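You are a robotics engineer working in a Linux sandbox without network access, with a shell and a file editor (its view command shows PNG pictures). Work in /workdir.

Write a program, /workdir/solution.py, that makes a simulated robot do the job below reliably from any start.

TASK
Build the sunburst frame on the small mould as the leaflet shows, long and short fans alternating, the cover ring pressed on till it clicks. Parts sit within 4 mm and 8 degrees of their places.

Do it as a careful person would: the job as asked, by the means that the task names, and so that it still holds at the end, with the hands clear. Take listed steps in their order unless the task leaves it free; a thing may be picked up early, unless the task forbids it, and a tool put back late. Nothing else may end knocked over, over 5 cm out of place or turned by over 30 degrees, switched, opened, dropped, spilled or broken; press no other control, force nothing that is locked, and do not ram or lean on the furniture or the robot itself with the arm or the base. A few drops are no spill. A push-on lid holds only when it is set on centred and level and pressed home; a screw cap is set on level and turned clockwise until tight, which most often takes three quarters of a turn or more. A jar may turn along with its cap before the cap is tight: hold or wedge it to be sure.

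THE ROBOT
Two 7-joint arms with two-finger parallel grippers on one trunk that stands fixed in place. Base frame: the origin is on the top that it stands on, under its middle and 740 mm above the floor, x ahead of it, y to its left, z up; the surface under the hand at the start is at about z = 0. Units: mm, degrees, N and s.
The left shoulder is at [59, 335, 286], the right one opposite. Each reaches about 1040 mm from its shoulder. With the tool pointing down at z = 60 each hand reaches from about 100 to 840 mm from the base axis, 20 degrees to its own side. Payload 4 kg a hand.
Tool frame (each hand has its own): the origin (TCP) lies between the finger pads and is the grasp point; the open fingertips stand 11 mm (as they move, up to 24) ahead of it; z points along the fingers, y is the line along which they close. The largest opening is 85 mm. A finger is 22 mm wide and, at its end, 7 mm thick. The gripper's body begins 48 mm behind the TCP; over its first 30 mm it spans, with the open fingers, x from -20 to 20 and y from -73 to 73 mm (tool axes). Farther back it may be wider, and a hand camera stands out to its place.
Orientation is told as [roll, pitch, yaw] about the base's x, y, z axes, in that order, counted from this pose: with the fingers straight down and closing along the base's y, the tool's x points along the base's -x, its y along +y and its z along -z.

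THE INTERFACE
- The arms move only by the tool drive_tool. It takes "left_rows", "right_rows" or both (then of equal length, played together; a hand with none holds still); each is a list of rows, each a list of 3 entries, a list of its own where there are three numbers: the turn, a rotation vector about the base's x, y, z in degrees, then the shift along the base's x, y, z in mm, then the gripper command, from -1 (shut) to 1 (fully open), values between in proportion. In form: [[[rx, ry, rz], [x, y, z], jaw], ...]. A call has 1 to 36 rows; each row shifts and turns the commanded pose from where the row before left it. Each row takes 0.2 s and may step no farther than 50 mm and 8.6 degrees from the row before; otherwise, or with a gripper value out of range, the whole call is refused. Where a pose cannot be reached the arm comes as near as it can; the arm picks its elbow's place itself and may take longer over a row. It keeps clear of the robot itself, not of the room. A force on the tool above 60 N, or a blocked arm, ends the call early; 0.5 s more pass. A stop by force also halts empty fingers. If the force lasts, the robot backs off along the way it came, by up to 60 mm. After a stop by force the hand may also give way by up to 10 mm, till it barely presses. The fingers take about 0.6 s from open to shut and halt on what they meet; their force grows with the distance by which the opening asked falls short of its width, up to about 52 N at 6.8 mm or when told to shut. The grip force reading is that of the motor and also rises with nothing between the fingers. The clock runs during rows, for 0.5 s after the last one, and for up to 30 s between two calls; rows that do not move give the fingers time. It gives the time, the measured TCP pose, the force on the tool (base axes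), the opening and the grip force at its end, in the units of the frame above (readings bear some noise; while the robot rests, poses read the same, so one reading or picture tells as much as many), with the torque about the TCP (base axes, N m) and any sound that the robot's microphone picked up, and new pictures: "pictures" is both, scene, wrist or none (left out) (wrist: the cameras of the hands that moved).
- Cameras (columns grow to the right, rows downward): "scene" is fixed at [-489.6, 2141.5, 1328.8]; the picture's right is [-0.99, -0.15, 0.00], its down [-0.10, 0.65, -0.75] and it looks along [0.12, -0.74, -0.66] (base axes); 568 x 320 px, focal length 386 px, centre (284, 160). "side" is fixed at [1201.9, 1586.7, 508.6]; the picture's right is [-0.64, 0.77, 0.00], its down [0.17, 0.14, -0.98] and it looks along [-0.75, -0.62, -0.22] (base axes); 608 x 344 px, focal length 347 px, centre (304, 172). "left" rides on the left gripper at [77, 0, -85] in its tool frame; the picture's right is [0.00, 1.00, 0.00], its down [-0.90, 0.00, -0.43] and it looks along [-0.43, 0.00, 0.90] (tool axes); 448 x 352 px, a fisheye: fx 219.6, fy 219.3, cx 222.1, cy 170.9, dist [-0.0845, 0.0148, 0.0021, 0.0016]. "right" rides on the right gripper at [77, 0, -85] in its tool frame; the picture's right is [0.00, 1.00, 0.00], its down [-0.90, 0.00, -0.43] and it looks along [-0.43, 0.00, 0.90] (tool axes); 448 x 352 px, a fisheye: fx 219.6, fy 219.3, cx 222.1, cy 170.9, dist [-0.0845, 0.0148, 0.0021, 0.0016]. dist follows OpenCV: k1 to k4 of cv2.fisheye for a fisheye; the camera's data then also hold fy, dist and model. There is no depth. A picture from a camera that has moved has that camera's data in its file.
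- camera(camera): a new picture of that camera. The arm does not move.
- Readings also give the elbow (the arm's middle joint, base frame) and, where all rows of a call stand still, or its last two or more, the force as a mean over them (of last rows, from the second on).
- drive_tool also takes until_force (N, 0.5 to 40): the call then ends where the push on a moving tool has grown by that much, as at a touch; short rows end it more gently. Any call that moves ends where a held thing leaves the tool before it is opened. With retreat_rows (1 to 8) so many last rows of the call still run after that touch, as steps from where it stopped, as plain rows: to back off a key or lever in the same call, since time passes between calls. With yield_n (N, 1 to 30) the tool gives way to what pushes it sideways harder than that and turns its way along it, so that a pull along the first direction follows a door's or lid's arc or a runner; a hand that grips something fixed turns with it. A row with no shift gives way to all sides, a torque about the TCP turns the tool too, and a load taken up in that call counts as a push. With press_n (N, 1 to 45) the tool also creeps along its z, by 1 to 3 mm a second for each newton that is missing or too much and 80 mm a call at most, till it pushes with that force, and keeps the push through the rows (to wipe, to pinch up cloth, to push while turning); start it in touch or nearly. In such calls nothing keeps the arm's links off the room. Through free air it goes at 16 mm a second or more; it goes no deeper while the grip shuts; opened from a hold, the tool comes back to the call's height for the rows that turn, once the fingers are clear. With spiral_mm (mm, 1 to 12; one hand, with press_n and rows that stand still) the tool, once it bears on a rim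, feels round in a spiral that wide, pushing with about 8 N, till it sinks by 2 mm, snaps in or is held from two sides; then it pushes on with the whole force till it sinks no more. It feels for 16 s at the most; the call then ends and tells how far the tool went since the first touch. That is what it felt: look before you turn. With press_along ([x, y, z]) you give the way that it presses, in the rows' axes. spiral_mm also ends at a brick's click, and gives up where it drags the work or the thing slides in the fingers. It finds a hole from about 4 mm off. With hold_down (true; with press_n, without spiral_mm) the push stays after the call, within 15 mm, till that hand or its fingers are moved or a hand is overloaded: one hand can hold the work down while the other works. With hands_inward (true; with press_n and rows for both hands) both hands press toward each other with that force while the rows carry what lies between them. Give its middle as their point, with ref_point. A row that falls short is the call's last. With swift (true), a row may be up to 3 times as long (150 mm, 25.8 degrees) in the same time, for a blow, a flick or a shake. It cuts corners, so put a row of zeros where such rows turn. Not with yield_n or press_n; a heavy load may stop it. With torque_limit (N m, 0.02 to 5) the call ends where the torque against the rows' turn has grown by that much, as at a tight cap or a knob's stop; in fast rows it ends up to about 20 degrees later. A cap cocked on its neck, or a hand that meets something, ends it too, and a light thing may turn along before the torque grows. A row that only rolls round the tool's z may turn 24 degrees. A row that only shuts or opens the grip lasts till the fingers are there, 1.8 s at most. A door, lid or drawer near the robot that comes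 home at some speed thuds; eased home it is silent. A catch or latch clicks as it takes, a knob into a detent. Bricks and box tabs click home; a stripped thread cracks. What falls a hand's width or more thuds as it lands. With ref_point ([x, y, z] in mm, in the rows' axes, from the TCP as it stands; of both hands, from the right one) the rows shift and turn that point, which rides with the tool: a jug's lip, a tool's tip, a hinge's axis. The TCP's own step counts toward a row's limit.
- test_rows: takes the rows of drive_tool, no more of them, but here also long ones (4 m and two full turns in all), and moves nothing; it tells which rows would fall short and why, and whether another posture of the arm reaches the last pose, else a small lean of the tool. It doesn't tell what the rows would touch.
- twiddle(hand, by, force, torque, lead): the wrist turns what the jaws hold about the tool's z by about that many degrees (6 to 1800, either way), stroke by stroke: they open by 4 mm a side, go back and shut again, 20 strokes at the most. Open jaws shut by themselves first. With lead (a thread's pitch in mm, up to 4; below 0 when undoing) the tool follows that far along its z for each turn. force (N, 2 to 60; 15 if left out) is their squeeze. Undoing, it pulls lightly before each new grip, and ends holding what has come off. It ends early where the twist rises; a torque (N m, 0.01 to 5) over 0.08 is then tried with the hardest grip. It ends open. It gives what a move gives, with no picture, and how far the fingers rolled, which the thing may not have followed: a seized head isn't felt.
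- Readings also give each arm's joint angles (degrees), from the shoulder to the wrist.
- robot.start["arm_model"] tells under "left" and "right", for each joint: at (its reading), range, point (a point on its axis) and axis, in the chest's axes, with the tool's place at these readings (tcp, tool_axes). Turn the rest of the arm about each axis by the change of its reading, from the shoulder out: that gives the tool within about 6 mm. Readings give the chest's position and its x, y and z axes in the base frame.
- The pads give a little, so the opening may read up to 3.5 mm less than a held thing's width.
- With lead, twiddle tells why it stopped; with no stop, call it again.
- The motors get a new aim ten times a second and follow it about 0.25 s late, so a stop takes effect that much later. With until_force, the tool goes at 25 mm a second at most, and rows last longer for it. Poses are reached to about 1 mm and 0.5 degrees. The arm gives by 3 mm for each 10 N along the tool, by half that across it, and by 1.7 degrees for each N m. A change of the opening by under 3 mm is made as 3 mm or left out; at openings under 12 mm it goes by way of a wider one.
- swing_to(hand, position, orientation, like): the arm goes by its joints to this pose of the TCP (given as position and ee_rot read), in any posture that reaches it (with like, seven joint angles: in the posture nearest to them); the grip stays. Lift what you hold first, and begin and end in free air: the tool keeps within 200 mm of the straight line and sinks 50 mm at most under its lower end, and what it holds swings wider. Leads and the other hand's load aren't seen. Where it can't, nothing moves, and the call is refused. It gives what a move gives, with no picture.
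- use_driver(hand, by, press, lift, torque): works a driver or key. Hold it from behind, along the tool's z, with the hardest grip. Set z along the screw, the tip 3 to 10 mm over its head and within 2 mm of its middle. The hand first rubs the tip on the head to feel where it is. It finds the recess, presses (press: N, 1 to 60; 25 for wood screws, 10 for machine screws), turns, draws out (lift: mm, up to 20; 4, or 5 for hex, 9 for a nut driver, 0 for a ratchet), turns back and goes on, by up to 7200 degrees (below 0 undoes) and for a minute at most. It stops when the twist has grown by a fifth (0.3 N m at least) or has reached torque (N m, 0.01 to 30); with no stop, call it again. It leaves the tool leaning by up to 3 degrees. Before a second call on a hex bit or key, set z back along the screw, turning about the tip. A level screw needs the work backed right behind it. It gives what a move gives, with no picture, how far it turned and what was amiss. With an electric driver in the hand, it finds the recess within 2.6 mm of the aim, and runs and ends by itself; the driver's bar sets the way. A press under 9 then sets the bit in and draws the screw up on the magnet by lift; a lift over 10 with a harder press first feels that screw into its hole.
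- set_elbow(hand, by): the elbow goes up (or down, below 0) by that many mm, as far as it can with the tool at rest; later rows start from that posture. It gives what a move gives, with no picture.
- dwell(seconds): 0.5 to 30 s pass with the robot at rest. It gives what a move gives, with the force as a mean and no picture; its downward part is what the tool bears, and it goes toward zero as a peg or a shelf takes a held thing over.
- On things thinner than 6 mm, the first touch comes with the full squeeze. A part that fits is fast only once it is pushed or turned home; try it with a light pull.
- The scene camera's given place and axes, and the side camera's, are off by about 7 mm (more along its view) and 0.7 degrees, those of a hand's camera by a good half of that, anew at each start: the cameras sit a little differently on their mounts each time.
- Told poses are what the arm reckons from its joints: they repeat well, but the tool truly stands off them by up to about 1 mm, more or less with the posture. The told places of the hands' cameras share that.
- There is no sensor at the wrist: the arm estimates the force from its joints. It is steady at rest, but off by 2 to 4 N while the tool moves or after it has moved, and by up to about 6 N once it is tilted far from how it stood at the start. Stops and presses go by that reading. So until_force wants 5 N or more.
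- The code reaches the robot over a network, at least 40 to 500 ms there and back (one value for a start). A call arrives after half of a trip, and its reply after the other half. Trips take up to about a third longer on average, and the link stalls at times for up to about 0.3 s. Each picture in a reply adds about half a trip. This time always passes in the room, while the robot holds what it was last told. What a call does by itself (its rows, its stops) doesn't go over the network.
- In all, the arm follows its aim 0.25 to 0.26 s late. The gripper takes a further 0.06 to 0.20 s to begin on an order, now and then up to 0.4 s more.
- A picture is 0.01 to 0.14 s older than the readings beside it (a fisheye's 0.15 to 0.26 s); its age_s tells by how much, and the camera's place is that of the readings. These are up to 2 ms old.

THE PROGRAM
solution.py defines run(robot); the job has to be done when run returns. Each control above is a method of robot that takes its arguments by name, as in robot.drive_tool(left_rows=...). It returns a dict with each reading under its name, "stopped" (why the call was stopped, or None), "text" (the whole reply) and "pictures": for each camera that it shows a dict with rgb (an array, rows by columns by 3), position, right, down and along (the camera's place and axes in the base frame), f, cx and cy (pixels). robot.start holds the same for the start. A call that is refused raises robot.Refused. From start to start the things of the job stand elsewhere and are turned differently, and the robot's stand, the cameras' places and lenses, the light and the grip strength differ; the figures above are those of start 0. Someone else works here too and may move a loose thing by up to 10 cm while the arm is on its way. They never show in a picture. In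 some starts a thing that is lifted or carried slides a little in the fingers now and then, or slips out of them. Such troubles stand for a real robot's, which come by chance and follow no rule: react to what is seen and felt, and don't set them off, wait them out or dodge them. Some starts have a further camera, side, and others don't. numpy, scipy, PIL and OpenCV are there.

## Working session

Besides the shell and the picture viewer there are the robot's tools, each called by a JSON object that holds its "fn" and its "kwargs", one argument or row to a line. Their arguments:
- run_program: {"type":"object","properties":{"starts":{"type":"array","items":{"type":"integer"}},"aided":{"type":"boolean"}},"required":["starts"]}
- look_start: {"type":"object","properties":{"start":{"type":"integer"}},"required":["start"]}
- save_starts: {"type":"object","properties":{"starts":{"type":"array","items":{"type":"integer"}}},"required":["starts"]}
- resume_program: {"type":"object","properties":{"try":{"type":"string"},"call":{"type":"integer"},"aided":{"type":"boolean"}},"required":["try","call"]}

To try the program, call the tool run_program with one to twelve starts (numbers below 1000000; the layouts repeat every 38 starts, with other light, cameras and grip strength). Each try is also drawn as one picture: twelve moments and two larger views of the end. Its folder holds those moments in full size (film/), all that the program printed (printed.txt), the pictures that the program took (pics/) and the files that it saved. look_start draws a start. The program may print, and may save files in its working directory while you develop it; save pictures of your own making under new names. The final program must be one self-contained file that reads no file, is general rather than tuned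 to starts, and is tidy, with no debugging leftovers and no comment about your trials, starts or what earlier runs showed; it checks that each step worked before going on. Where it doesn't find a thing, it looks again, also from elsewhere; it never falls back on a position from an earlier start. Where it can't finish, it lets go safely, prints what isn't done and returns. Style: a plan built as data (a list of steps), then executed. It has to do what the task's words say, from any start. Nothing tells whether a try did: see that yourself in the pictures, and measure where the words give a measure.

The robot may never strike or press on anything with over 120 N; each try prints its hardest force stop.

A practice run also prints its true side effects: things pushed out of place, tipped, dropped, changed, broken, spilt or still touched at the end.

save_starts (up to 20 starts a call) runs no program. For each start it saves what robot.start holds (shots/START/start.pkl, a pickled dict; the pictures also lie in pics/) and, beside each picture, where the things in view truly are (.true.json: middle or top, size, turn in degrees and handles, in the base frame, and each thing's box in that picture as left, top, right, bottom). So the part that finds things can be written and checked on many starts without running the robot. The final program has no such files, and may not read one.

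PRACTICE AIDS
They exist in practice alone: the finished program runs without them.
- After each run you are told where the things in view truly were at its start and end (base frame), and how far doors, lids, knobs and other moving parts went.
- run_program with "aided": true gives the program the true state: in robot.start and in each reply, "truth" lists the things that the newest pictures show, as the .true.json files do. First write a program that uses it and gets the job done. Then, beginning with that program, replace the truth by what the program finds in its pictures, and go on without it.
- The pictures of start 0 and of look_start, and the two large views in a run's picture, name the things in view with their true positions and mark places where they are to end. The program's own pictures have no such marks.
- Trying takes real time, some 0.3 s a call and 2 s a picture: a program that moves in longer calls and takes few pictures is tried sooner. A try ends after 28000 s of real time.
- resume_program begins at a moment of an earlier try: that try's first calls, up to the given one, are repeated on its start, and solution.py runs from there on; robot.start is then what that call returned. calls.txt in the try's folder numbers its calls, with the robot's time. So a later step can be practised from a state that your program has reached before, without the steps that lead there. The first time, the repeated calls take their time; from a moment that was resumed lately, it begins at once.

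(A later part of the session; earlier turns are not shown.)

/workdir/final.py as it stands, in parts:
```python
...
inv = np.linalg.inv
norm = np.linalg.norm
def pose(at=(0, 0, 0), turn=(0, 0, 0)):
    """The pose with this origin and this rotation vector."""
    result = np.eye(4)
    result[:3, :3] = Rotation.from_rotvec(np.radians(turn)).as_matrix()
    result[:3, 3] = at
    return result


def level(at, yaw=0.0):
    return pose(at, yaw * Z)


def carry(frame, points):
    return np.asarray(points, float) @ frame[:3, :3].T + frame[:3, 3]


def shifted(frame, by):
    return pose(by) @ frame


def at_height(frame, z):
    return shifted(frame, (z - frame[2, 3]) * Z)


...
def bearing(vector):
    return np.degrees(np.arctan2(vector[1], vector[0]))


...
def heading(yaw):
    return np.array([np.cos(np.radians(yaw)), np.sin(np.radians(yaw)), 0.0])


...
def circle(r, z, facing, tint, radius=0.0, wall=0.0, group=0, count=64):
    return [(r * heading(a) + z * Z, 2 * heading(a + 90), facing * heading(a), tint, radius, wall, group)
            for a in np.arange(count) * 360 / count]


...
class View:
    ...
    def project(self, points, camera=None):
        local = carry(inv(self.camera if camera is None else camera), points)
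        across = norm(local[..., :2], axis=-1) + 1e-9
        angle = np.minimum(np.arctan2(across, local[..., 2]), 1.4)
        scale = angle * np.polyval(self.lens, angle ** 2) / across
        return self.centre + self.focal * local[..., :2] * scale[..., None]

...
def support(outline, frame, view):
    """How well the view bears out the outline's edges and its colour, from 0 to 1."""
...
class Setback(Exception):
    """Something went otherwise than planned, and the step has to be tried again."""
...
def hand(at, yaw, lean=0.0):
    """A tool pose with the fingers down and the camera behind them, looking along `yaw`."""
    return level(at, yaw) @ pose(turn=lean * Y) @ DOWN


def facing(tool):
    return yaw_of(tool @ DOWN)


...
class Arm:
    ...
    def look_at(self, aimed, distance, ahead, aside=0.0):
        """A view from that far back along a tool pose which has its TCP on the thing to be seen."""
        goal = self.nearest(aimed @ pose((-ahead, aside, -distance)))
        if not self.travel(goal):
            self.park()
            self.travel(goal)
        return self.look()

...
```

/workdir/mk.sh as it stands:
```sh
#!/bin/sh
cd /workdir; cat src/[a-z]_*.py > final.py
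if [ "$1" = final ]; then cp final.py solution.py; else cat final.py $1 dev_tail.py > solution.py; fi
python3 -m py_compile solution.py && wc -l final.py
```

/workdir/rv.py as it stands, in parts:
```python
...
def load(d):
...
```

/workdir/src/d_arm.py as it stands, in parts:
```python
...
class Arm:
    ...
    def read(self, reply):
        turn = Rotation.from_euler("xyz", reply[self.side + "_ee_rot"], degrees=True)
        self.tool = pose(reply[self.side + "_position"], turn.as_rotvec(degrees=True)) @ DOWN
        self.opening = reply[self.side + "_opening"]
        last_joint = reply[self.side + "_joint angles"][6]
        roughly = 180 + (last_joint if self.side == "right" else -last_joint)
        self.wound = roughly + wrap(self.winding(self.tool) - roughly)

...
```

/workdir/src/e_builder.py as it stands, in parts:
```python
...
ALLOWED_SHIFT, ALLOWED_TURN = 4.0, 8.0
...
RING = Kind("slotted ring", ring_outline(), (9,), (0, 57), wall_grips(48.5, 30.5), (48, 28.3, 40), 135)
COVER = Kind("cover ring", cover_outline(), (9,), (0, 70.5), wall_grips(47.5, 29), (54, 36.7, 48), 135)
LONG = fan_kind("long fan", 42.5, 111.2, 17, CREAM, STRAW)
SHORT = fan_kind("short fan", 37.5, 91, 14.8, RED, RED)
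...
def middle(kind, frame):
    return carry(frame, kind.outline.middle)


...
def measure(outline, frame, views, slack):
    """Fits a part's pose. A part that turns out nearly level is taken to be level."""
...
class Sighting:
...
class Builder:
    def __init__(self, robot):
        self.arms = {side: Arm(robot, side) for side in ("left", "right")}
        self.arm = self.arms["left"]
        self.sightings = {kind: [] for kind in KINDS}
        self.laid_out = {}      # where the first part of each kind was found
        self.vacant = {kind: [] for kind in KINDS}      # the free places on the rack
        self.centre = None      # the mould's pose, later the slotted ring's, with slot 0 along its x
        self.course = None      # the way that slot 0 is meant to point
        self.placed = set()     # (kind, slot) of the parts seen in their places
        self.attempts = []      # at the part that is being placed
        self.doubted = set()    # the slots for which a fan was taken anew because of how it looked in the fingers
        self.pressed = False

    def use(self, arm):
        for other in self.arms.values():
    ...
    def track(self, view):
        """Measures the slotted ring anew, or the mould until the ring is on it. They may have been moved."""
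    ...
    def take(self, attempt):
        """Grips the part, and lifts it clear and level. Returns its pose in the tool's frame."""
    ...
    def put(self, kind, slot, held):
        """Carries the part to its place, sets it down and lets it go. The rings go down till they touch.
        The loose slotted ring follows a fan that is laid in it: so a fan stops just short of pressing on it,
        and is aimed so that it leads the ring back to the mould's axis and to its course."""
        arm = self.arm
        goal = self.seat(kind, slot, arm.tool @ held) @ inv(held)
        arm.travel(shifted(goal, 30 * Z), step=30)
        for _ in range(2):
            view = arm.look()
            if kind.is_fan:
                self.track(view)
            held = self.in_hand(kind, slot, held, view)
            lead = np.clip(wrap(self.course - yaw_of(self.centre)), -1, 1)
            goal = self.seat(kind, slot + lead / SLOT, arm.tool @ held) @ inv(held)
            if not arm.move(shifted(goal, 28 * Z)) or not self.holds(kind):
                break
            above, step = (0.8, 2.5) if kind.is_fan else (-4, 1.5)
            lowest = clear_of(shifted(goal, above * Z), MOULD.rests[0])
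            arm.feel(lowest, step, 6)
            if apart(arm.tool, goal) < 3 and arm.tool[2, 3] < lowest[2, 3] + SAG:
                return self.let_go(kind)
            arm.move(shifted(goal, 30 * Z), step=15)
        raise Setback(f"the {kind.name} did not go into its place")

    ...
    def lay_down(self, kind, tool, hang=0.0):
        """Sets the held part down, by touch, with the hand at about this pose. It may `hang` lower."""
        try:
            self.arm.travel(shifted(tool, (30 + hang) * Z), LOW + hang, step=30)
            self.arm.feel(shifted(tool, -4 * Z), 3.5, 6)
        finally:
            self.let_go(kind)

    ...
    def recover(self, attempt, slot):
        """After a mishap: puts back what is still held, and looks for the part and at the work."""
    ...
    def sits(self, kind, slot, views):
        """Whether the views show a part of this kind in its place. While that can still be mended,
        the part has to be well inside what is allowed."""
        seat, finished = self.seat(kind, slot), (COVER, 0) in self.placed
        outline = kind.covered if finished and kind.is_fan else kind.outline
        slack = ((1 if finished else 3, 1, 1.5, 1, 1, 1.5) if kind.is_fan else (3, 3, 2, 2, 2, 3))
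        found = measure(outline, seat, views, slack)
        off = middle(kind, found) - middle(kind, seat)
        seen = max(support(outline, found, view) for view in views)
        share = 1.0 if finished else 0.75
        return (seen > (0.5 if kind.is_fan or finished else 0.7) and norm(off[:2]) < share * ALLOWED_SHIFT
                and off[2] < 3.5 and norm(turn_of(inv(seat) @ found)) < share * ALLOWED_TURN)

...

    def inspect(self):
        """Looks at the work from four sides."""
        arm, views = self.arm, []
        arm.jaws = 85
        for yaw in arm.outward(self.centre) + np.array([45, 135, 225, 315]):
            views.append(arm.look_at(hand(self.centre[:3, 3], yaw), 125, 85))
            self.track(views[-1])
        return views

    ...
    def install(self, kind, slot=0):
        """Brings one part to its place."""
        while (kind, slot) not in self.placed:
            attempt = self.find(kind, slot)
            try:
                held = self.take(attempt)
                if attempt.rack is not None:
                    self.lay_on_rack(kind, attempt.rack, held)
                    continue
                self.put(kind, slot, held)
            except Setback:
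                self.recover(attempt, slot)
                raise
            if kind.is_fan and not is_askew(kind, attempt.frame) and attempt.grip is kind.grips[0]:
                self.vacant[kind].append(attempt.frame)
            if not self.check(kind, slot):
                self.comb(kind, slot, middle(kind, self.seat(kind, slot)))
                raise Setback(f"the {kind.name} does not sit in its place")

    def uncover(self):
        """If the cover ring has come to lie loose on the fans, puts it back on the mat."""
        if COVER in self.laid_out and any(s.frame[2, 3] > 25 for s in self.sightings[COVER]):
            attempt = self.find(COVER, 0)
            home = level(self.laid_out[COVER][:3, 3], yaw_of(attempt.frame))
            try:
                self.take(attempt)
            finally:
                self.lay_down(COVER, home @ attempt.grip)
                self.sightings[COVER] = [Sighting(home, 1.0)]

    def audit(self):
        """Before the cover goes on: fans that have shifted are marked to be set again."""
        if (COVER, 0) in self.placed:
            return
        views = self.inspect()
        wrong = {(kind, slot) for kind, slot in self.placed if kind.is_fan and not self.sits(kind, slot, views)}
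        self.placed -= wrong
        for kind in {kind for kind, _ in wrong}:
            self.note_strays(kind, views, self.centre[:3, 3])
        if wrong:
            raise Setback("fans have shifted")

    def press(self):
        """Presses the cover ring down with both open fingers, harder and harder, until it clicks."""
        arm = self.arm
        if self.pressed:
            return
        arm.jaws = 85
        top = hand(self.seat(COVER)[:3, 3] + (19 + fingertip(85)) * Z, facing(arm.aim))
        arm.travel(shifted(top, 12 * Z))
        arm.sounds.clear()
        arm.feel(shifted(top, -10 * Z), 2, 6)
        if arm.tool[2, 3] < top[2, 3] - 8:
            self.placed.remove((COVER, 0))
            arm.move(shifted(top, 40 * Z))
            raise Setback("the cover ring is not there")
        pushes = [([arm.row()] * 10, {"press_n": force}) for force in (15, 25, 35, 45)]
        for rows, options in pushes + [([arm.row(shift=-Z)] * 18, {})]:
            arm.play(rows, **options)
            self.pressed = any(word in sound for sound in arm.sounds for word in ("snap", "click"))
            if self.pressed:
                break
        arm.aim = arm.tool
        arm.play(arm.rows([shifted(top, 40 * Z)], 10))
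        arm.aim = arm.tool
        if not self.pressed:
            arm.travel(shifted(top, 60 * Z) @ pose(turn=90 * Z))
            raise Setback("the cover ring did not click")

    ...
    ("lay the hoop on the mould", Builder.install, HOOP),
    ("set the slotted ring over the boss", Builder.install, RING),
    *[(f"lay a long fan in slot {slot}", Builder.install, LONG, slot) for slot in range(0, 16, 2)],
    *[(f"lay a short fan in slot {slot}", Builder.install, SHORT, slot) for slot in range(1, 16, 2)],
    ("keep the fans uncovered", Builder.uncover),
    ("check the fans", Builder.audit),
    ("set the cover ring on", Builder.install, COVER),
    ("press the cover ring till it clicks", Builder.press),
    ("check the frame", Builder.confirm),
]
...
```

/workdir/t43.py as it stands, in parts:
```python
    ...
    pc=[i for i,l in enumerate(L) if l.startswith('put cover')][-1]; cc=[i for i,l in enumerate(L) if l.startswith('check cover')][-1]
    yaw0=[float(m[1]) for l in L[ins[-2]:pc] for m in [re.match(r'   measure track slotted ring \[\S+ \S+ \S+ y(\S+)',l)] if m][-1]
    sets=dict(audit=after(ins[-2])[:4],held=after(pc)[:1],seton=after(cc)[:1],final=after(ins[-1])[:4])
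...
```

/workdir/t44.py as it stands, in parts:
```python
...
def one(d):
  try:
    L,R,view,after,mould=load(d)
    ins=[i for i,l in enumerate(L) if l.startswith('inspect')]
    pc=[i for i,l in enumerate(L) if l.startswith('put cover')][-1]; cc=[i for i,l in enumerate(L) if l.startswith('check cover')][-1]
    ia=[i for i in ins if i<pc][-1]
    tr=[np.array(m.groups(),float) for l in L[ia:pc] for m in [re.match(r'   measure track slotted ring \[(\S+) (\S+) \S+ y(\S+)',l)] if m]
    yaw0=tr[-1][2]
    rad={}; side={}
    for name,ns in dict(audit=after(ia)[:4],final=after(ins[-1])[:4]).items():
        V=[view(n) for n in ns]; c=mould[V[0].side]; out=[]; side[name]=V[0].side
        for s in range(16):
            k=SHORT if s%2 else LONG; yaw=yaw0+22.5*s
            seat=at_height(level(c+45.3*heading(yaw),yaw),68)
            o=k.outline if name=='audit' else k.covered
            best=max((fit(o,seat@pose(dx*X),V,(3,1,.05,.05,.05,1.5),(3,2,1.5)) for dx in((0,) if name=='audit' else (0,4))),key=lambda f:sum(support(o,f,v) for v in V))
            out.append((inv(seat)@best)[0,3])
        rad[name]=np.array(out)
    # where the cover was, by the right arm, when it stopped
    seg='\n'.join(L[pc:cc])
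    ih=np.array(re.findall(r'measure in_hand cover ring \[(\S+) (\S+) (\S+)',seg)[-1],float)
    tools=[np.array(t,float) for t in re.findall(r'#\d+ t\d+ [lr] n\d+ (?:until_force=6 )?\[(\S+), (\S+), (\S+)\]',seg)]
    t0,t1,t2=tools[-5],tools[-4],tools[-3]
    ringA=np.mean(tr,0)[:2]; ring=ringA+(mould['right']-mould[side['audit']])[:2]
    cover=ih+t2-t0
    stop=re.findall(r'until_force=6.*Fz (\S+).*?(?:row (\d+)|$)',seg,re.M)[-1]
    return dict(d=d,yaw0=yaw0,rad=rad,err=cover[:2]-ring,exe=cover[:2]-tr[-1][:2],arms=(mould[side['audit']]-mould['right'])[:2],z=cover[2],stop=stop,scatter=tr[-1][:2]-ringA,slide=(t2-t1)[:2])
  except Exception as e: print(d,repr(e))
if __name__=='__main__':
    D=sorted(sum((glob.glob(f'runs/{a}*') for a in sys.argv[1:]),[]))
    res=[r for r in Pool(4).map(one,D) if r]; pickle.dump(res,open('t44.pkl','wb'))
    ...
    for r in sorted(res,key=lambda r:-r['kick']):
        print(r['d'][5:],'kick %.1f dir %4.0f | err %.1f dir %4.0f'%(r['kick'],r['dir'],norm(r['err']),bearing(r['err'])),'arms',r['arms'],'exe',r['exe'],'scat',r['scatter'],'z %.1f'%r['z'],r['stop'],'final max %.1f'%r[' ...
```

```bash
cd /workdir && cat x_cover.py; echo ------; cat x_push.py; cat > t45.py <<'EOF'
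import sys
from rv import *
from multiprocessing import Pool
SET={'old':(1,1,1.5,1,1,1.5),'z0':(3,1,.1,.1,.1,1.5),'z.3':(3,1,.3,.3,.3,1.5),'z0r2':(2,1,.1,.1,.1,1.5)}
def one(d):
  try:
    L,R,view,after,mould=load(d)
    ins=[i for i,l in enumerate(L) if l.startswith('inspect')]
    pc=[i for i,l in enumerate(L) if l.startswith('put cover')][-1]
    ia=[i for i in ins if i<pc][-1]
    yaw0=[float(m[1]) for l in L[ia:pc] for m in [re.match(r'   measure track slotted ring \[\S+ \S+ \S+ y(\S+)',l)] if m][-1]
    V=[view(n) for n in after(ins[-1])[:4]]; c=mould[V[0].side]; out={}
    for name,slack in SET.items():
      for dx in (0,-4,-7,-11) if name in('z0','old') else (0,):
        rows=[]
        for s in range(16):
            k=SHORT if s%2 else LONG; yaw=yaw0+22.5*s
            seat=at_height(level(c+45.3*heading(yaw),yaw),68)
            f=measure(k.covered,seat@pose(dx*X),V,slack)
            off=carry(inv(seat)@f,k.outline.middle)-k.outline.middle
            rows.append([off[0]-dx,off[1],off[2],max(support(k.covered,f,v) for v in V)])
        out[name,dx]=np.array(rows)
    return d,out
  except Exception as e: print(d,repr(e))
if __name__=='__main__':
    D=sorted(sum((glob.glob(f'runs/{a}*') for a in sys.argv[1:]),[]))
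    res=dict(r for r in Pool(2).map(one,D) if r); pickle.dump(res,open('t45.pkl','wb'))
    for key in next(iter(res.values())):
        A=np.array([r[key] for r in res.values()]); n=np.hypot(A[...,0],A[...,1])
        for nm,sl in(('long',slice(0,16,2)),('short',slice(1,16,2))):
            a=A[:,sl]; print(key,nm,'radial mean %.2f sd %.2f'%(a[...,0].mean(),a[...,0].std()),'lat sd %.2f'%a[...,1].std(),'sup min %.2f'%a[...,3].min(),'flagged %d of %d'%(((n[:,sl]>3)|(a[...,3]<.5)).sum(),a[...,0].size))
    for d,r in res.items():
        n=np.hypot(*r['z0',0][:,:2].T)
        if n.max()>2.5: print(d,r['z0',0][:,0],'max %.1f'%n.max())
EOF
OMP_NUM_THREADS=1 python3 t45.py 028 029 031
```

```text
def run(robot):
    robot.start.setdefault('arm_model', {'left': {'point': [0, [58.9, 335.3, 0]]}, 'right': {'point': [0, [60.9, -335.3, 0]]}})
    b = Builder(robot)
    b.arms['left'].mount = pose([-1.2, -0.6, 3.9], [-0.2, 0.4, 0.18]); b.arms['right'].mount = pose([-2.8, 0.4, -5.9], [-0.55, 0.43, -0.11])
    b.arms['left'].parked = True
    b.centre = level((555.2, -20, 57), 89.6); b.placed = {(MOULD, 0), (HOOP, 0), (RING, 0)} | {(LONG if s % 2 == 0 else SHORT, s) for s in range(16)}
    arm = b.use(b.arms['right'])
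    for turn in (-135, -45, 45, 135):
        v = arm.look_at(b.centre[:3, 3], arm.outward(b.centre) + 180 + turn, 120, 100); b.track(v)
    v = arm.look_at(b.centre[:3, 3], arm.outward(b.centre) + 180, 250, 30)
    b.install(COVER)
    c = b.centre[:3, 3]; yaw = facing(arm.aim)
    arm.jaws = 80
    arm.travel(hand((c[0], c[1], 125), yaw)); arm.look()
    arm.feel(hand((c[0], c[1], 85), yaw), 2, 6); arm.look()
    for n in (15, 30, 45):
        r = arm.play([arm.row()] * 12, press_n=n); print(n, r['text'][:100], r['text'][-300:], r['right_ft_force']); arm.look()
    arm.aim = arm.tool
    for _ in range(2):
        try: arm.travel(hand((c[0], c[1], 140), yaw))
        except Setback as e: print(e)
    v = arm.look_at(c, yaw, 115); measure(COVER, b.seat(COVER, 0), [v], (3, 3, 3), 2)
    v = arm.look_at(c, yaw + 90, 160); measure(COVER, b.seat(COVER, 0), [v], (3, 3, 3), 2)
    arm.park()
------

def run(robot):
    b = Builder(robot)
    arm = b.arms['right']
    arm.mount = pose((0.29, -1.08, 2.18), (-0.29, 0.495, -0.185))
    arm.jaws = 19
    f = level((297, 263.6, 5.5), 99.3)
    def see(f):
        arm.move(at_height(arm.aim, 60))
        arm.travel(shifted(f @ SHORT.grips[0], 35 * Z), 0)
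        v = arm.look()
        s = max(b.detect(SHORT, [v], middle(SHORT, f), 50, (5.5,)), key=lambda s: s.worth)
        print('  fan', _p(s.frame), round(s.worth, 2)); return level(s.frame[:3, 3] * [1, 1, 0] + 5.5 * Z, yaw_of(s.frame))
    f = see(f)
    for x, lean, force in ((12, 0, 20), (37, 0, 20), (12, 16, 20), (26, 8, 15), (12, 0, 10)):
        goal = level(f[:3, 3], 94) @ hand((18, 0, -3.5), 0) @ pose(-fingertip(12) * Z)
        goal[0, 3] = f[0, 3] - 32
        arm.move(shifted(goal, 33 * Z)); arm.feel(goal, 4, 8)
        goal = goal.copy(); goal[0, 3] = 281
        arm.feel(goal, 2, 8)
        print('  back', _p(arm.tool))
        f = see(level((298, 264, 5.5), 95))
        g = hand((x, 0, 11 * abs(np.sin(np.radians(lean))) - 3.5), 0, lean) @ pose(-fingertip(12) * Z)
        goal = f @ g
        away = f[:3, 1]
        arm.move(shifted(goal, 33 * Z)); arm.feel(goal, 4, 8)
        print('down', x, lean, force, _p(arm.tool), _p(goal))
        stop = arm.play(arm.rows([shifted(goal, 22 * away)], 4), until_force=force)
        print('  pushed', _p(arm.tool), stop and stop[:20])
        f = see(f)
('old', 0) long radial mean 0.08 sd 0.80 lat sd 1.10 sup min 0.68 flagged 2 of 288
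('old', 0) short radial mean -0.11 sd 0.94 lat sd 1.05 sup min 0.67 flagged 5 of 288
('old', -4) long radial mean 2.50 sd 0.75 lat sd 1.10 sup min 0.72 flagged 103 of 288
('old', -4) short radial mean 2.58 sd 0.94 lat sd 1.06 sup min 0.74 flagged 120 of 288
('old', -7) long radial mean 4.17 sd 0.66 lat sd 1.09 sup min 0.66 flagged 279 of 288
('old', -7) short radial mean 4.47 sd 1.02 lat sd 1.05 sup min 0.41 flagged 282 of 288
('old', -11) long radial mean 5.58 sd 1.25 lat sd 1.01 sup min 0.49 flagged 282 of 288
('old', -11) short radial mean 6.03 sd 2.18 lat sd 0.96 sup min 0.00 flagged 283 of 288
('z0', 0) long radial mean -0.09 sd 1.48 lat sd 1.04 sup min 0.59 flagged 9 of 288
('z0', 0) short radial mean -0.21 sd 1.60 lat sd 1.00 sup min 0.38 flagged 17 of 288
('z0', -4) long radial mean 3.77 sd 1.15 lat sd 1.07 sup min 0.73 flagged 235 of 288
('z0', -4) short radial mean 3.57 sd 1.46 lat sd 1.02 sup min 0.48 flagged 213 of 288
('z0', -7) long radial mean 6.69 sd 1.19 lat sd 1.07 sup min 0.74 flagged 288 of 288
('z0', -7) short radial mean 6.49 sd 1.57 lat sd 1.02 sup min 0.02 flagged 288 of 288
('z0', -11) long radial mean 10.37 sd 2.04 lat sd 1.03 sup min 0.32 flagged 288 of 288
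('z0', -11) short radial mean 9.64 sd 3.22 lat sd 0.91 sup min 0.00 flagged 287 of 288
('z.3', 0) long radial mean -0.05 sd 1.55 lat sd 1.09 sup min 0.66 flagged 9 of 288
('z.3', 0) short radial mean -0.19 sd 1.71 lat sd 1.02 sup min 0.38 flagged 17 of 288
('z0r2', 0) long radial mean -0.10 sd 1.24 lat sd 1.05 sup min 0.70 flagged 8 of 288
('z0r2', 0) short radial mean -0.26 sd 1.34 lat sd 1.01 sup min 0.40 flagged 16 of 288
runs/028_start401 [-0.7  0.6  0.3 -0.6  0.1 -0.2 -0.3 -2.  -1.  -2.6 -1.1 -1.6 -1.3 -0.7  0.5  0.8] max 2.7
runs/028_start403 [ 0.1  0.6 -0.6 -2.1 -1.9 -2.6 -1.9 -3.2 -3.4 -2.8 -1.9 -1.2  0.1  0.3  1.4  0.5] max 3.6
runs/028_start405 [ 1.4  1.   0.4 -0.1 -1.5 -1.8 -2.3 -2.8 -2.8 -3.  -1.9 -1.8  0.  -0.3  1.   0.6] max 3.1
runs/028_start411 [-0.5  1.4 -0.8 -1.4  7.1 10.7 -1.6 -2.  -1.8 -2.3 -1.2 -2.  -0.2  0.2  1.4  0.9] max 10.8
runs/029_start189 [ 0.5 -0.8 -1.  -2.9 -2.7 -2.6 -2.4 -2.2 -1.1 -0.5  1.2  0.5  2.1  2.2  1.9  1. ] max 3.2
runs/029_start193 [ 0.5  1.1  0.6 -0.4 -1.3 -1.6 -0.3 -2.8 -2.  -1.6 -1.  -1.8  0.7  0.8  0.9  1.1] max 2.9
runs/029_start412 [-0.4 -1.2 -0.5  0.6 -0.8  0.5  1.4  1.9 -0.2  2.9  1.2  1.7  1.3 -1.7 -1.2 -1. ] max 2.9
runs/029_start414 [ 0.4  1.3 -0.1 -0.2  4.  -1.7 -1.5 -3.2 -2.  -2.7 -0.7 -0.8  0.1 -0.3  1.1  1.2] max 4.3
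runs/029_start415 [ 1.1  0.7 -0.4  0.4 -0.6  2.5 12.1 11.  -1.8 -2.5 -2.1 -0.5 -1.1 -0.4  1.1  0.5] max 12.2
runs/029_start416 [-6.3 -0.5 -0.5 -1.1 -0.6  0.4  1.4  1.5  1.7  1.6  1.   1.6  0.6  0.6 -0.2 -1. ] max 6.6
runs/029_start417 [ 0.3  1.3 -0.5 -0.6 -0.6 -1.5  0.1 -2.7 -1.6 -1.9 -1.7 -1.6 -0.5 -0.3  0.8  0.9] max 2.7
runs/029_start422 [ 0.2  0.5 -0.8 -1.2 -1.6 -3.  -2.7 -3.2 -1.9 -2.6 -0.3 -0.9  0.2  0.4  1.1  1.6] max 3.5
runs/029_start425 [-0.5  0.5 -1.6 -1.3 -0.6 -0.5 -0.  -0.2 -0.2  0.6  1.1  1.5  1.8  2.2  0.8  1.1] max 2.7
runs/031_start501 [-0.1  0.4 -0.1 -0.2  3.4  3.   3.7  1.2 -0.3 -0.9 -0.4 -1.  -0.5  0.1 -0.  -0.6] max 3.7
runs/031_start503 [-0.4 -1.1 -1.3 -2.6 -1.8 -2.  -1.9 -1.7 -1.6 -0.3 -1.   0.1  0.4 -0.2 -0.1 -0.4] max 3.0
runs/031_start508 [ 0.3 -1.   0.2 -1.6 -0.7 -1.6 -1.8 -2.  -1.6 -0.7  2.3  5.7  6.   4.9  0.6  1. ] max 6.1
```

```bash
cd /workdir && cat > t46.py <<'EOF'
from rv import *
ims=[]
for d,slots in (('runs/028_start411',(4,5)),('runs/029_start415',(6,7)),('runs/029_start416',(0,))):
    L,R,view,after,mould=load(d)
    ins=[i for i,l in enumerate(L) if l.startswith('inspect')]
    pc=[i for i,l in enumerate(L) if l.startswith('put cover')][-1]
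    ia=[i for i in ins if i<pc][-1]
    yaw0=[float(m[1]) for l in L[ia:pc] for m in [re.match(r'   measure track slotted ring \[\S+ \S+ \S+ y(\S+)',l)] if m][-1]
    V=[view(n) for n in after(ins[-1])[:4]]; c=mould[V[0].side]
    for v in V:
        im=cv2.resize(cv2.imread(v.file),None,fx=1,fy=1)
        for s in slots:
            k=SHORT if s%2 else LONG; yaw=yaw0+22.5*s
            seat=at_height(level(c+45.3*heading(yaw),yaw),68)
            f=measure(k.covered,seat,[v],(3,1,.1,.1,.1,1.5))
            print(d,s,(inv(seat)@f)[:3,3],'%.2f nominal %.2f'%(support(k.covered,f,v),support(k.covered,seat,v)))
            p=v.project(carry(seat,2*k.outline.middle+8*X)); cv2.circle(im,tuple(int(a) for a in p),3,(0,255,0),-1)
        ims.append(im)
cv2.imwrite('v/o.png',np.vstack([np.hstack(ims[i:i+4]) for i in (0,4,8)]))
EOF
python3 t46.py
```

```text
runs/028_start411 4 [ 4.1 -0.7  0. ] 0.47 nominal 0.17
runs/028_start411 5 [-1.7 -0.5 -0. ] 0.86 nominal 0.06
runs/028_start411 4 [ 7.  -3.5  0. ] 0.42 nominal 0.07
runs/028_start411 5 [ 1.9 -1.4 -0. ] 0.58 nominal 0.04
runs/028_start411 4 [ 4.8 -1.9  0. ] 0.60 nominal 0.16
runs/028_start411 5 [ 2.5 -1.   0. ] 0.54 nominal 0.04
runs/028_start411 4 [-0.  0.  0.] 0.00 nominal 0.00
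runs/028_start411 5 [ 0.1 -0.8  0. ] 0.00 nominal 0.00
runs/029_start415 6 [ 0.2 -1.1 -0. ] 0.31 nominal 0.29
runs/029_start415 7 [ 0.1 -1.8 -0. ] 0.00 nominal 0.00
runs/029_start415 6 [-1.2 -3.5 -0. ] 0.42 nominal 0.09
runs/029_start415 7 [ 3.6 -1.4  0. ] 0.49 nominal 0.04
runs/029_start415 6 [-1.3 -3.2  0. ] 0.42 nominal 0.09
runs/029_start415 7 [ 5.  -1.1  0. ] 0.18 nominal 0.06
runs/029_start415 6 [-2.5  0.4 -0. ] 0.75 nominal 0.11
runs/029_start415 7 [-1.5 -0.3 -0. ] 0.95 nominal 0.04
runs/029_start416 0 [-0.6  2.6 -0. ] 0.47 nominal 0.10
runs/029_start416 0 [-3.  -0.4 -0. ] 0.67 nominal 0.21
runs/029_start416 0 [ 0. -0.  0.] 0.00 nominal 0.00
runs/029_start416 0 [-2.3 -0.6 -0. ] 0.65 nominal 0.21
```

View /workdir/v/o.png

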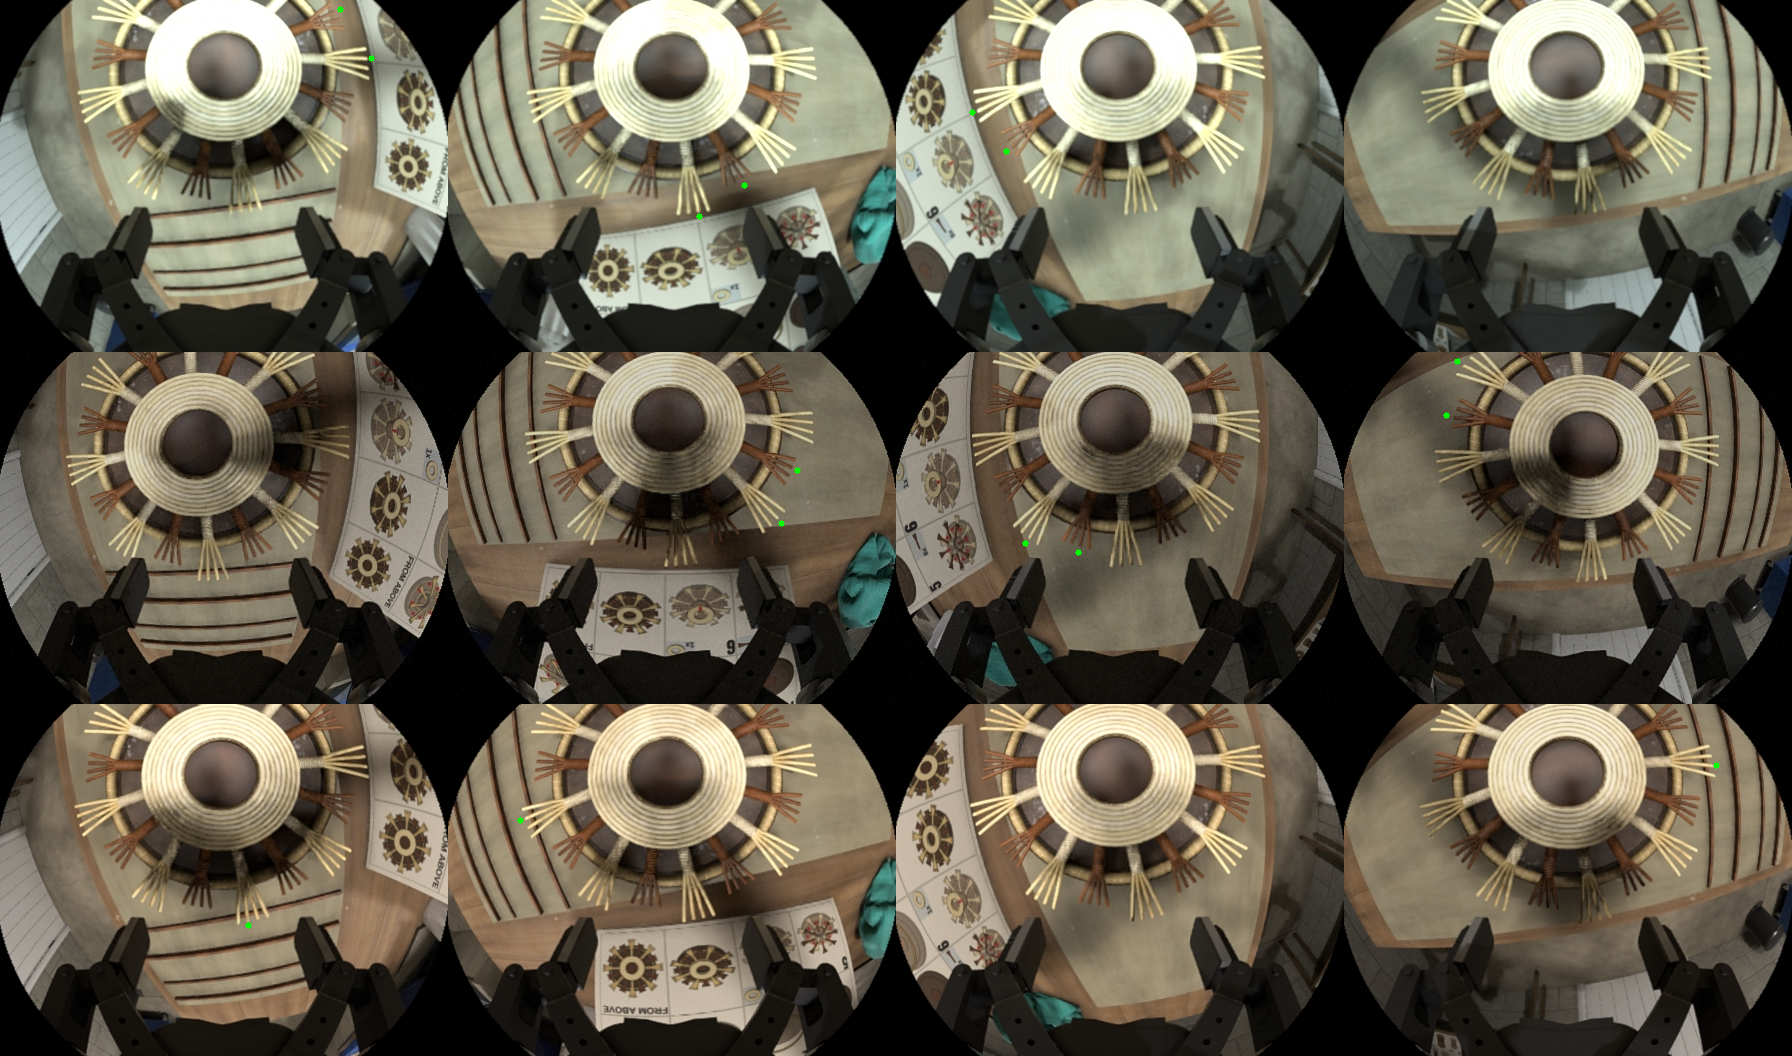

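```bash
cd /workdir && cat > t47.py <<'EOF'
import sys
from rv import *
from multiprocessing import Pool
def two(o,seat,V):
    f=measure(o,seat,V,(.3,1,.1,.1,.1,1.5))
    return measure(o,f,V,(3,.3,.1,.1,.1,.3))
def two_b(o,seat,V):
    f=measure(o,seat,V,(.3,1,.1,.1,.1,1.5))
    return measure(o,f,V,(3,1,.1,.1,.1,1.5))
def pick(o,seat,V):
    F=[measure(o,seat,V,(r,1,.1,.1,.1,1.5)) for r in (.5,3)]
    return max(F,key=lambda f:sum(support(o,f,v) for v in V))
def r15(o,seat,V): return measure(o,seat,V,(1.5,1,.1,.1,.1,1.5))
def r1(o,seat,V): return measure(o,seat,V,(1,1,.1,.1,.1,1.5))
SET=dict(two=two,two_b=two_b,pick=pick,r15=r15,r1=r1)
def one(d):
  try:
    L,R,view,after,mould=load(d)
    ins=[i for i,l in enumerate(L) if l.startswith('inspect')]
    pc=[i for i,l in enumerate(L) if l.startswith('put cover')][-1]
    ia=[i for i in ins if i<pc][-1]
    yaw0=[float(m[1]) for l in L[ia:pc] for m in [re.match(r'   measure track slotted ring \[\S+ \S+ \S+ y(\S+)',l)] if m][-1]
    V=[view(n) for n in after(ins[-1])[:4]]; c=mould[V[0].side]; out={}
    for name,fn in SET.items():
      for dx in (0,-5):
        rows=[]
        for s in range(16):
            k=SHORT if s%2 else LONG; yaw=yaw0+22.5*s
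            seat=at_height(level(c+45.3*heading(yaw),yaw),68)
            f=fn(k.covered,seat@pose(dx*X),V)
            off=carry(inv(seat)@f,k.outline.middle)-k.outline.middle
            rows.append([off[0]-dx,off[1],off[2],max(support(k.covered,f,v) for v in V)])
        out[name,dx]=np.array(rows)
    return d,out
  except Exception as e: print(d,repr(e))
if __name__=='__main__':
    D=sorted(sum((glob.glob(f'runs/{a}*') for a in sys.argv[1:]),[]))
    res=dict(r for r in Pool(2).map(one,D) if r); pickle.dump(res,open('t47.pkl','wb'))
    for key in next(iter(res.values())):
        A=np.array([r[key] for r in res.values()]); n=np.hypot(A[...,0],A[...,1]); a=A
        print(key,'radial mean %.2f sd %.2f'%(a[...,0].mean(),a[...,0].std()),'lat sd %.2f'%a[...,1].std(),'sup min %.2f'%a[...,3].min(),'flagged %d of %d'%(((n>3)|(a[...,3]<.5)).sum(),n.size),'>4:',(n>4).sum())
        if key[1]==0: print('    ',[(d[5:],round(m,1)) for d,m in zip(res,n.max(1)) if m>3])
EOF
OMP_NUM_THREADS=1 python3 t47.py 028 029 031
```

```text
('two', 0) radial mean -0.23 sd 1.22 lat sd 1.08 sup min 0.59 flagged 23 of 576 >4: 3
     [('028_start403', np.float64(3.8)), ('028_start405', np.float64(3.0)), ('028_start411', np.float64(3.6)), ('029_start189', np.float64(3.1)), ('029_start414', np.float64(3.6)), ('029_start422', np.float64(3.5)), ('031_start501', np.float64(3.7)), ('031_start503', np.float64(3.0)), ('031_start508', np.float64(6.3))]
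('two', -5) radial mean 4.68 sd 1.24 lat sd 1.09 sup min 0.49 flagged 542 of 576 >4: 438
('two_b', 0) radial mean -0.23 sd 1.23 lat sd 1.09 sup min 0.59 flagged 26 of 576 >4: 3
     [('028_start402', np.float64(3.2)), ('028_start403', np.float64(3.8)), ('028_start405', np.float64(3.0)), ('028_start411', np.float64(3.2)), ('029_start189', np.float64(3.1)), ('029_start414', np.float64(3.6)), ('029_start422', np.float64(4.0)), ('031_start501', np.float64(3.7)), ('031_start503', np.float64(3.0)), ('031_start508', np.float64(6.3))]
('two_b', -5) radial mean 4.70 sd 1.25 lat sd 1.11 sup min 0.74 flagged 542 of 576 >4: 441
('pick', 0) radial mean -0.18 sd 1.10 lat sd 1.05 sup min 0.58 flagged 11 of 576 >4: 3
     [('028_start403', np.float64(3.4)), ('028_start405', np.float64(3.1)), ('028_start411', np.float64(3.1)), ('029_start414', np.float64(3.2)), ('029_start422', np.float64(3.3)), ('031_start501', np.float64(3.7)), ('031_start508', np.float64(6.1))]
('pick', -5) radial mean 4.62 sd 1.32 lat sd 1.05 sup min 0.57 flagged 527 of 576 >4: 431
('r15', 0) radial mean -0.20 sd 1.21 lat sd 1.04 sup min 0.58 flagged 18 of 576 >4: 5
     [('028_start403', np.float64(3.4)), ('028_start411', np.float64(5.8)), ('029_start189', np.float64(3.0)), ('029_start414', np.float64(4.4)), ('029_start422', np.float64(3.3)), ('031_start501', np.float64(3.8)), ('031_start508', np.float64(6.2))]
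('r15', -5) radial mean 4.62 sd 1.30 lat sd 1.07 sup min 0.59 flagged 536 of 576 >4: 423
('r1', 0) radial mean -0.20 sd 1.15 lat sd 1.03 sup min 0.30 flagged 16 of 576 >4: 3
     [('028_start403', np.float64(3.5)), ('028_start405', np.float64(3.1)), ('028_start411', np.float64(3.1)), ('029_start189', np.float64(3.2)), ('029_start414', np.float64(3.6)), ('029_start422', np.float64(3.3)), ('031_start501', np.float64(3.7)), ('031_start508', np.float64(5.9))]
('r1', -5) radial mean 4.55 sd 1.20 lat sd 1.09 sup min 0.42 flagged 535 of 576 >4: 428
```

```bash
cd /workdir && python3 - <<'EOF'
import pickle,numpy as np,glob,re
np.set_printoptions(precision=2,suppress=True)
R=pickle.load(open('t44.pkl','rb'))
s=np.array([r['slide'] for r in R]); e=np.array([r['exe'] for r in R])
print('slide',s.mean(0),s.std(0),'err at +28',(e-s).mean(0),(e-s).std(0),'end',e.mean(0),e.std(0))
# drift in other descents of the right arm: free air (take) and set-downs
import collections
D=collections.defaultdict(list)
for f in glob.glob('runs/0[23]*/log.txt'):
    L=open(f).read().split('\n'); ctx=''; prev=None
    for l in L:
        m=re.match(r'(take|put) (\w+ ?\w*?) [\[\d]',l)
        if m: ctx=m[1]+' '+m[2]
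        elif re.match(r'\w',l): ctx=''
        m=re.match(r'  #\d+ t\d+ ([lr]) n(\d+) (until_force=\d )?\[(\S+), (\S+), (\S+)\]',l)
        if m:
            p=np.array(m.groups()[3:],float)
            if m[3] and ctx and prev is not None and np.hypot(*(p-prev)[:2])<3: D[ctx,m[1]].append(p-prev)
            prev=p
for k,v in sorted(D.items()):
    v=np.array(v); print(k,len(v),v.mean(0),v.std(0))
EOF
grep -n "commanded" runs/031_start508/calls.txt | head -3; python3 - <<'EOF'
import pickle
R=pickle.load(open('/workdir/runs/031_start508/replies.pkl','rb'))
print(R[386][2]['text'][:600]); print(R[385][1]); print(R[386][1]['right_rows'][0])
EOF
```

```text
slide [0.44 0.03] [0.4  0.39] err at +28 [0.13 0.09] [0.38 0.34] end [0.57 0.12] [0.36 0.36]
('put cover ring', 'r') 84 [  0.41   0.05 -27.3 ] [0.4  0.38 0.68]
('put hoop 0', 'r') 84 [  0.29  -0.07 -25.5 ] [0.53 0.37 2.11]
('put long fan', 'l') 670 [  0.04  -0.01 -27.23] [0.39 0.39 1.1 ]
('put long fan', 'r') 20 [ -0.14  -0.02 -27.29] [0.34 0.31 0.72]
('put short fan', 'l') 681 [  0.02  -0.02 -27.24] [0.38 0.4  1.74]
('put slotted ring', 'r') 86 [  0.26   0.08 -27.44] [0.37 0.42 0.68]
('take cover ring', 'r') 84 [ -0.03  -0.05 -33.38] [0.32 0.42 0.56]
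('take hoop', 'r') 91 [ -0.09  -0.07 -32.78] [0.37 0.4  2.94]
('take long fan', 'l') 681 [ -0.03   0.02 -33.39] [0.4  0.37 0.66]
('take long fan', 'r') 21 [ -0.05  -0.13 -33.6 ] [0.45 0.28 0.58]
('take short fan', 'l') 806 [ -0.05   0.02 -32.72] [0.41 0.37 2.16]
('take short fan', 'r') 20 [  0.05   0.06 -24.69] [0.4  0.54 1.86]
('take slotted ring', 'r') 84 [ -0.01  -0.04 -33.42] [0.36 0.32 0.48]
time: 655.9
left_position: [393.0, 554.4, 360.1]
left_ee_rot: [-0.1, -0.2, -179.8]
left_ft_force: [3.6, 0.1, 1.0]
left_ft_torque: [-0.05, 0.35, 0.07]
left_opening: 85.0
left_grasp_force: 0.1
left_joint angles: [-30.5, 12.1, 4.5, 83.0, -0.8, 85.1, 34.8]
left_elbow: [134.2, 380.0, 697.0]
right_position: [573.6, -64.7, 98.5]
right_ee_rot: [0.0, 0.0, -157.5]
right_ft_force: [-0.3, 0.0, 3.0]
right_ft_torque: [0.34, -0.01, 0.29]
right_opening: 36.3
right_grasp_force: 52.8
right_joint angles: [22.9, 47.8, -8.2, 73.6, 7.1, 59.1, -9.6]
right_elbow: [349.1, -213.9, 569.2]
right joints allow a turn about
{'right_rows': [[[-0.06005216291540869, -0.024874439273706538, -2.005610317183161e-05], [0.6346138443592508, -1.8713211252885387, -2.5325219056502988], -1.0], [[0.0, 0.0, 0.0], [0.0, 0.0, 0.0], -1.0]], 'pictures': 'none'}
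[[2.166933103670325e-18, -4.2486279590809206e-18, -9.75026617795575e-16], [-0.003767115609042032, -0.001615826519693154, -1.4532055381015025], -1.0]
```

```bash
cd /workdir && cat > t48.py <<'EOF'
import re,glob,sys,numpy as np
np.set_printoptions(precision=2,suppress=True)
rows=[]
for f in sorted(sum((glob.glob(f'runs/{a}*/log.txt') for a in sys.argv[1:]),[])):
    T=open(f).read()
    if 'check cover' not in T: continue
    seg=T[T.rindex('put cover'):T.rindex('check cover')]; aft=T[T.rindex('check cover'):]
    ih=re.findall(r'measure in_hand cover ring \[(\S+) (\S+) (\S+).* d \[(.*?)\]',seg)[-1]; d=np.array(ih[3].split(),float); ih=np.array(ih[:3],float)
    tools=[np.array(t,float) for t in re.findall(r'#\d+ t\d+ [lr] n\d+ (?:until_force=6 )?\[(\S+), (\S+), (\S+)\] \[\S+, \S+, (\S+)\]',seg)]
    t0,t1,t2=tools[-5],tools[-4],tools[-3]
    ck=np.array(re.findall(r'measure sits cover ring \[(\S+) (\S+) (\S+)',aft)[0],float)
    ring=re.findall(r'measure track slotted ring \[(\S+) (\S+)',seg)
    ring=np.array(ring[-1],float) if ring else np.zeros(2)*np.nan
    rows.append(np.r_[ck-(ih+(t1-t0)[:3]),ck-(ih+(t2-t0)[:3]),d,ck[:2]-ring,(ih+(t1-t0)[:3])[:2]-ring,t0[3]])
A=np.array(rows); A=A[abs(A[:,-1]+157.5)<5]; print(len(A))
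for n,s in (('check - pred(+28)',slice(0,2)),('check - pred(end)',slice(3,6)),('inhand d',slice(6,9)),('check - ring',slice(9,11)),('pred(+28) - ring',slice(11,13))): print(n,A[:,s].mean(0),A[:,s].std(0))
EOF
python3 t48.py 026 027 028 029 031
```

```text
54
check - pred(+28) [-0.46  0.39] [0.46 0.38]
check - pred(end) [-0.9   0.34 -0.09] [0.41 0.28 0.55]
inhand d [0.59 0.05 0.19] [0.49 0.64 1.04]
check - ring [nan nan] [nan nan]
pred(+28) - ring [nan nan] [nan nan]
```

```bash
cd /workdir && rm -rf src_old8 && cp -r src src_old8 && python3 - <<'EOF'
p='src/e_builder.py'; s=open(p).read()
def rep(a,b):
    global s
    assert s.count(a)==1,(s.count(a),a)
    s=s.replace(a,b)
rep('''        self.pressed = False

    def use''','''        self.liftings = 0       # how often the cover ring had to come off again
        self.pressed = False

    def use''')
rep('''        and is aimed so that it leads the ring back to the mould's axis and to its course."""
        arm = self.arm
        goal = self.seat(kind, slot, arm.tool @ held) @ inv(held)
''','''        and is aimed so that it leads the ring back to the mould's axis and to its course. The cover ring
        fits the slotted ring closely: so the hand that carries it first looks past it at that ring."""
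        arm = self.arm
        goal = self.seat(kind, slot, arm.tool @ held) @ inv(held)
        if kind is COVER:
            self.track(arm.look_at(hand(self.centre[:3, 3], facing(goal)), 115, 80, held[1, 3]))
''')
rep('''        seat, finished = self.seat(kind, slot), (COVER, 0) in self.placed
        outline = kind.covered if finished and kind.is_fan else kind.outline
        slack = ((1 if finished else 3, 1, 1.5, 1, 1, 1.5) if kind.is_fan else (3, 3, 2, 2, 2, 3))
        found = measure(outline, seat, views, slack)
        off = middle(kind, found) - middle(kind, seat)
        seen = max(support(outline, found, view) for view in views)
        share = 1.0 if finished else 0.75
        return (seen > (0.5 if kind.is_fan or finished else 0.7) and norm(off[:2]) < share * ALLOWED_SHIFT
''','''        seat, covered = self.seat(kind, slot), kind.is_fan and (COVER, 0) in self.placed
        outline = kind.covered if covered else kind.outline
        slack = (1, 1, 0, 0, 0, 1.5) if covered else (3, 1, 1.5, 1, 1, 1.5) if kind.is_fan else (3, 3, 2, 2, 2, 3)
        found = measure(outline, seat, views, slack)
        off = middle(kind, found) - middle(kind, seat)
        seen = max(support(outline, found, view) for view in views)
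        share = 1.0 if self.pressed else 0.75
        return (seen > (0.5 if kind.is_fan or self.pressed else 0.7) and norm(off[:2]) < share * ALLOWED_SHIFT
''')
rep('''    def inspect(self):
''','''    def misplaced_fans(self, views):
        return {(kind, slot) for kind, slot in self.placed if kind.is_fan and not self.sits(kind, slot, views)}

    def inspect(self):
''')
rep('''        """If the cover ring has come to lie loose on the fans, puts it back on the mat."""''',
    '''        """If the cover ring lies on the work and is not to stay there, puts it back on the mat."""''')
rep('''        wrong = {(kind, slot) for kind, slot in self.placed if kind.is_fan and not self.sits(kind, slot, views)}
        self.placed -= wrong''','''        wrong = self.misplaced_fans(views)
        self.placed -= wrong''')
rep('''    def press(self):
''','''    def audit_covered(self):
        """Before the cover is pressed on for good: if it has jolted fans out of place, it is marked to come off."""
        if not self.pressed and self.liftings < 2 and self.misplaced_fans(self.inspect()):
            self.liftings += 1
            self.placed.remove((COVER, 0))
            self.sightings[COVER] = [Sighting(self.seat(COVER), 1.0)]
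            raise Setback("fans have shifted under the cover ring")

    def press(self):
''')
rep('''    ("keep the fans uncovered", Builder.uncover),
''','')
rep('''    ("set the slotted ring over the boss", Builder.install, RING),
''','''    ("set the slotted ring over the boss", Builder.install, RING),
    ("keep the slots uncovered", Builder.uncover),
''')
rep('''    ("set the cover ring on", Builder.install, COVER),
''','''    ("set the cover ring on", Builder.install, COVER),
    ("check the fans under the cover ring", Builder.audit_covered),
''')
open(p,'w').write(s)
EOF
./mk.sh; awk 'length>120' final.py; cat x_drop.py | head -30
```

```text
1187 final.py

# practice only: lets some parts fall on the way, to try the recovery
import random as _rd
_put0, _dropped = Builder.put, set()
def _put(self, kind, slot, held):
    arm = self.arm
    if not _dropped: _rd.seed(int(abs(self.centre[0, 3] * 1000)))
    if (kind, slot) not in _dropped:
        _dropped.add((kind, slot))
        if _rd.random() < (0.25 if kind.is_fan else 0.4):
            goal = shifted(self.seat(kind, slot, arm.tool @ held) @ inv(held), 30 * Z)
            top = max(LOW, arm.aim[2, 3], goal[2, 3])
            rows = arm.rows([arm.nearest(at_height(e, top)) for e in (arm.aim, goal)] + [goal], 30)
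            k = _rd.randrange(1, len(rows)); arm.jaws = kind.openings[2]
            rows = rows[:k] + [arm.row(r[0], r[1]) for r in rows[k:k + 2]]
            arm.play(rows); arm.aim = arm.tool; arm.grip(0)
            L('  ** DROP', kind.name, slot, _p(arm.tool))
            raise Setback('dropped')
    return _put0(self, kind, slot, held)
Builder.put = _put
```

```bash
cd /workdir && python3 - <<'EOF'
p='src/e_builder.py'; s=open(p).read()
a='''            try:
                self.take(attempt)
            finally:
                self.lay_down(COVER, home @ attempt.grip)
                self.sightings[COVER] = [Sighting(home, 1.0)]
'''
b='''            try:
                self.take(attempt)
                self.lay_down(COVER, home @ attempt.grip)
            except Setback:
                self.recover(attempt, 0)
                raise
            self.sightings[COVER] = [Sighting(home, 1.0)]
'''
assert a in s; open(p,'w').write(s.replace(a,b))
EOF
cat > x_kick.py <<'EOF'

# practice only: aims the cover ring off centre at its first go, to try the mending
import random as _rd
_inh0, _kicked = Builder.in_hand, []
def _inh(self, kind, slot, held, view):
    held = _inh0(self, kind, slot, held, view)
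    if kind is COVER and not _kicked:
        _rd.seed(int(abs(self.centre[0, 3] * 1e5))); _kicked.append(1)
        off = _rd.uniform(1.2, 2.6) * heading(_rd.uniform(0, 360))
        L('  ** OFFSET', round(norm(off), 1), round(bearing(off)))
        held = inv(view.tool) @ shifted(view.tool @ held, -off)
    return held
Builder.in_hand = _inh
EOF
./mk.sh x_kick.py
```

```text
1189 final.py
```

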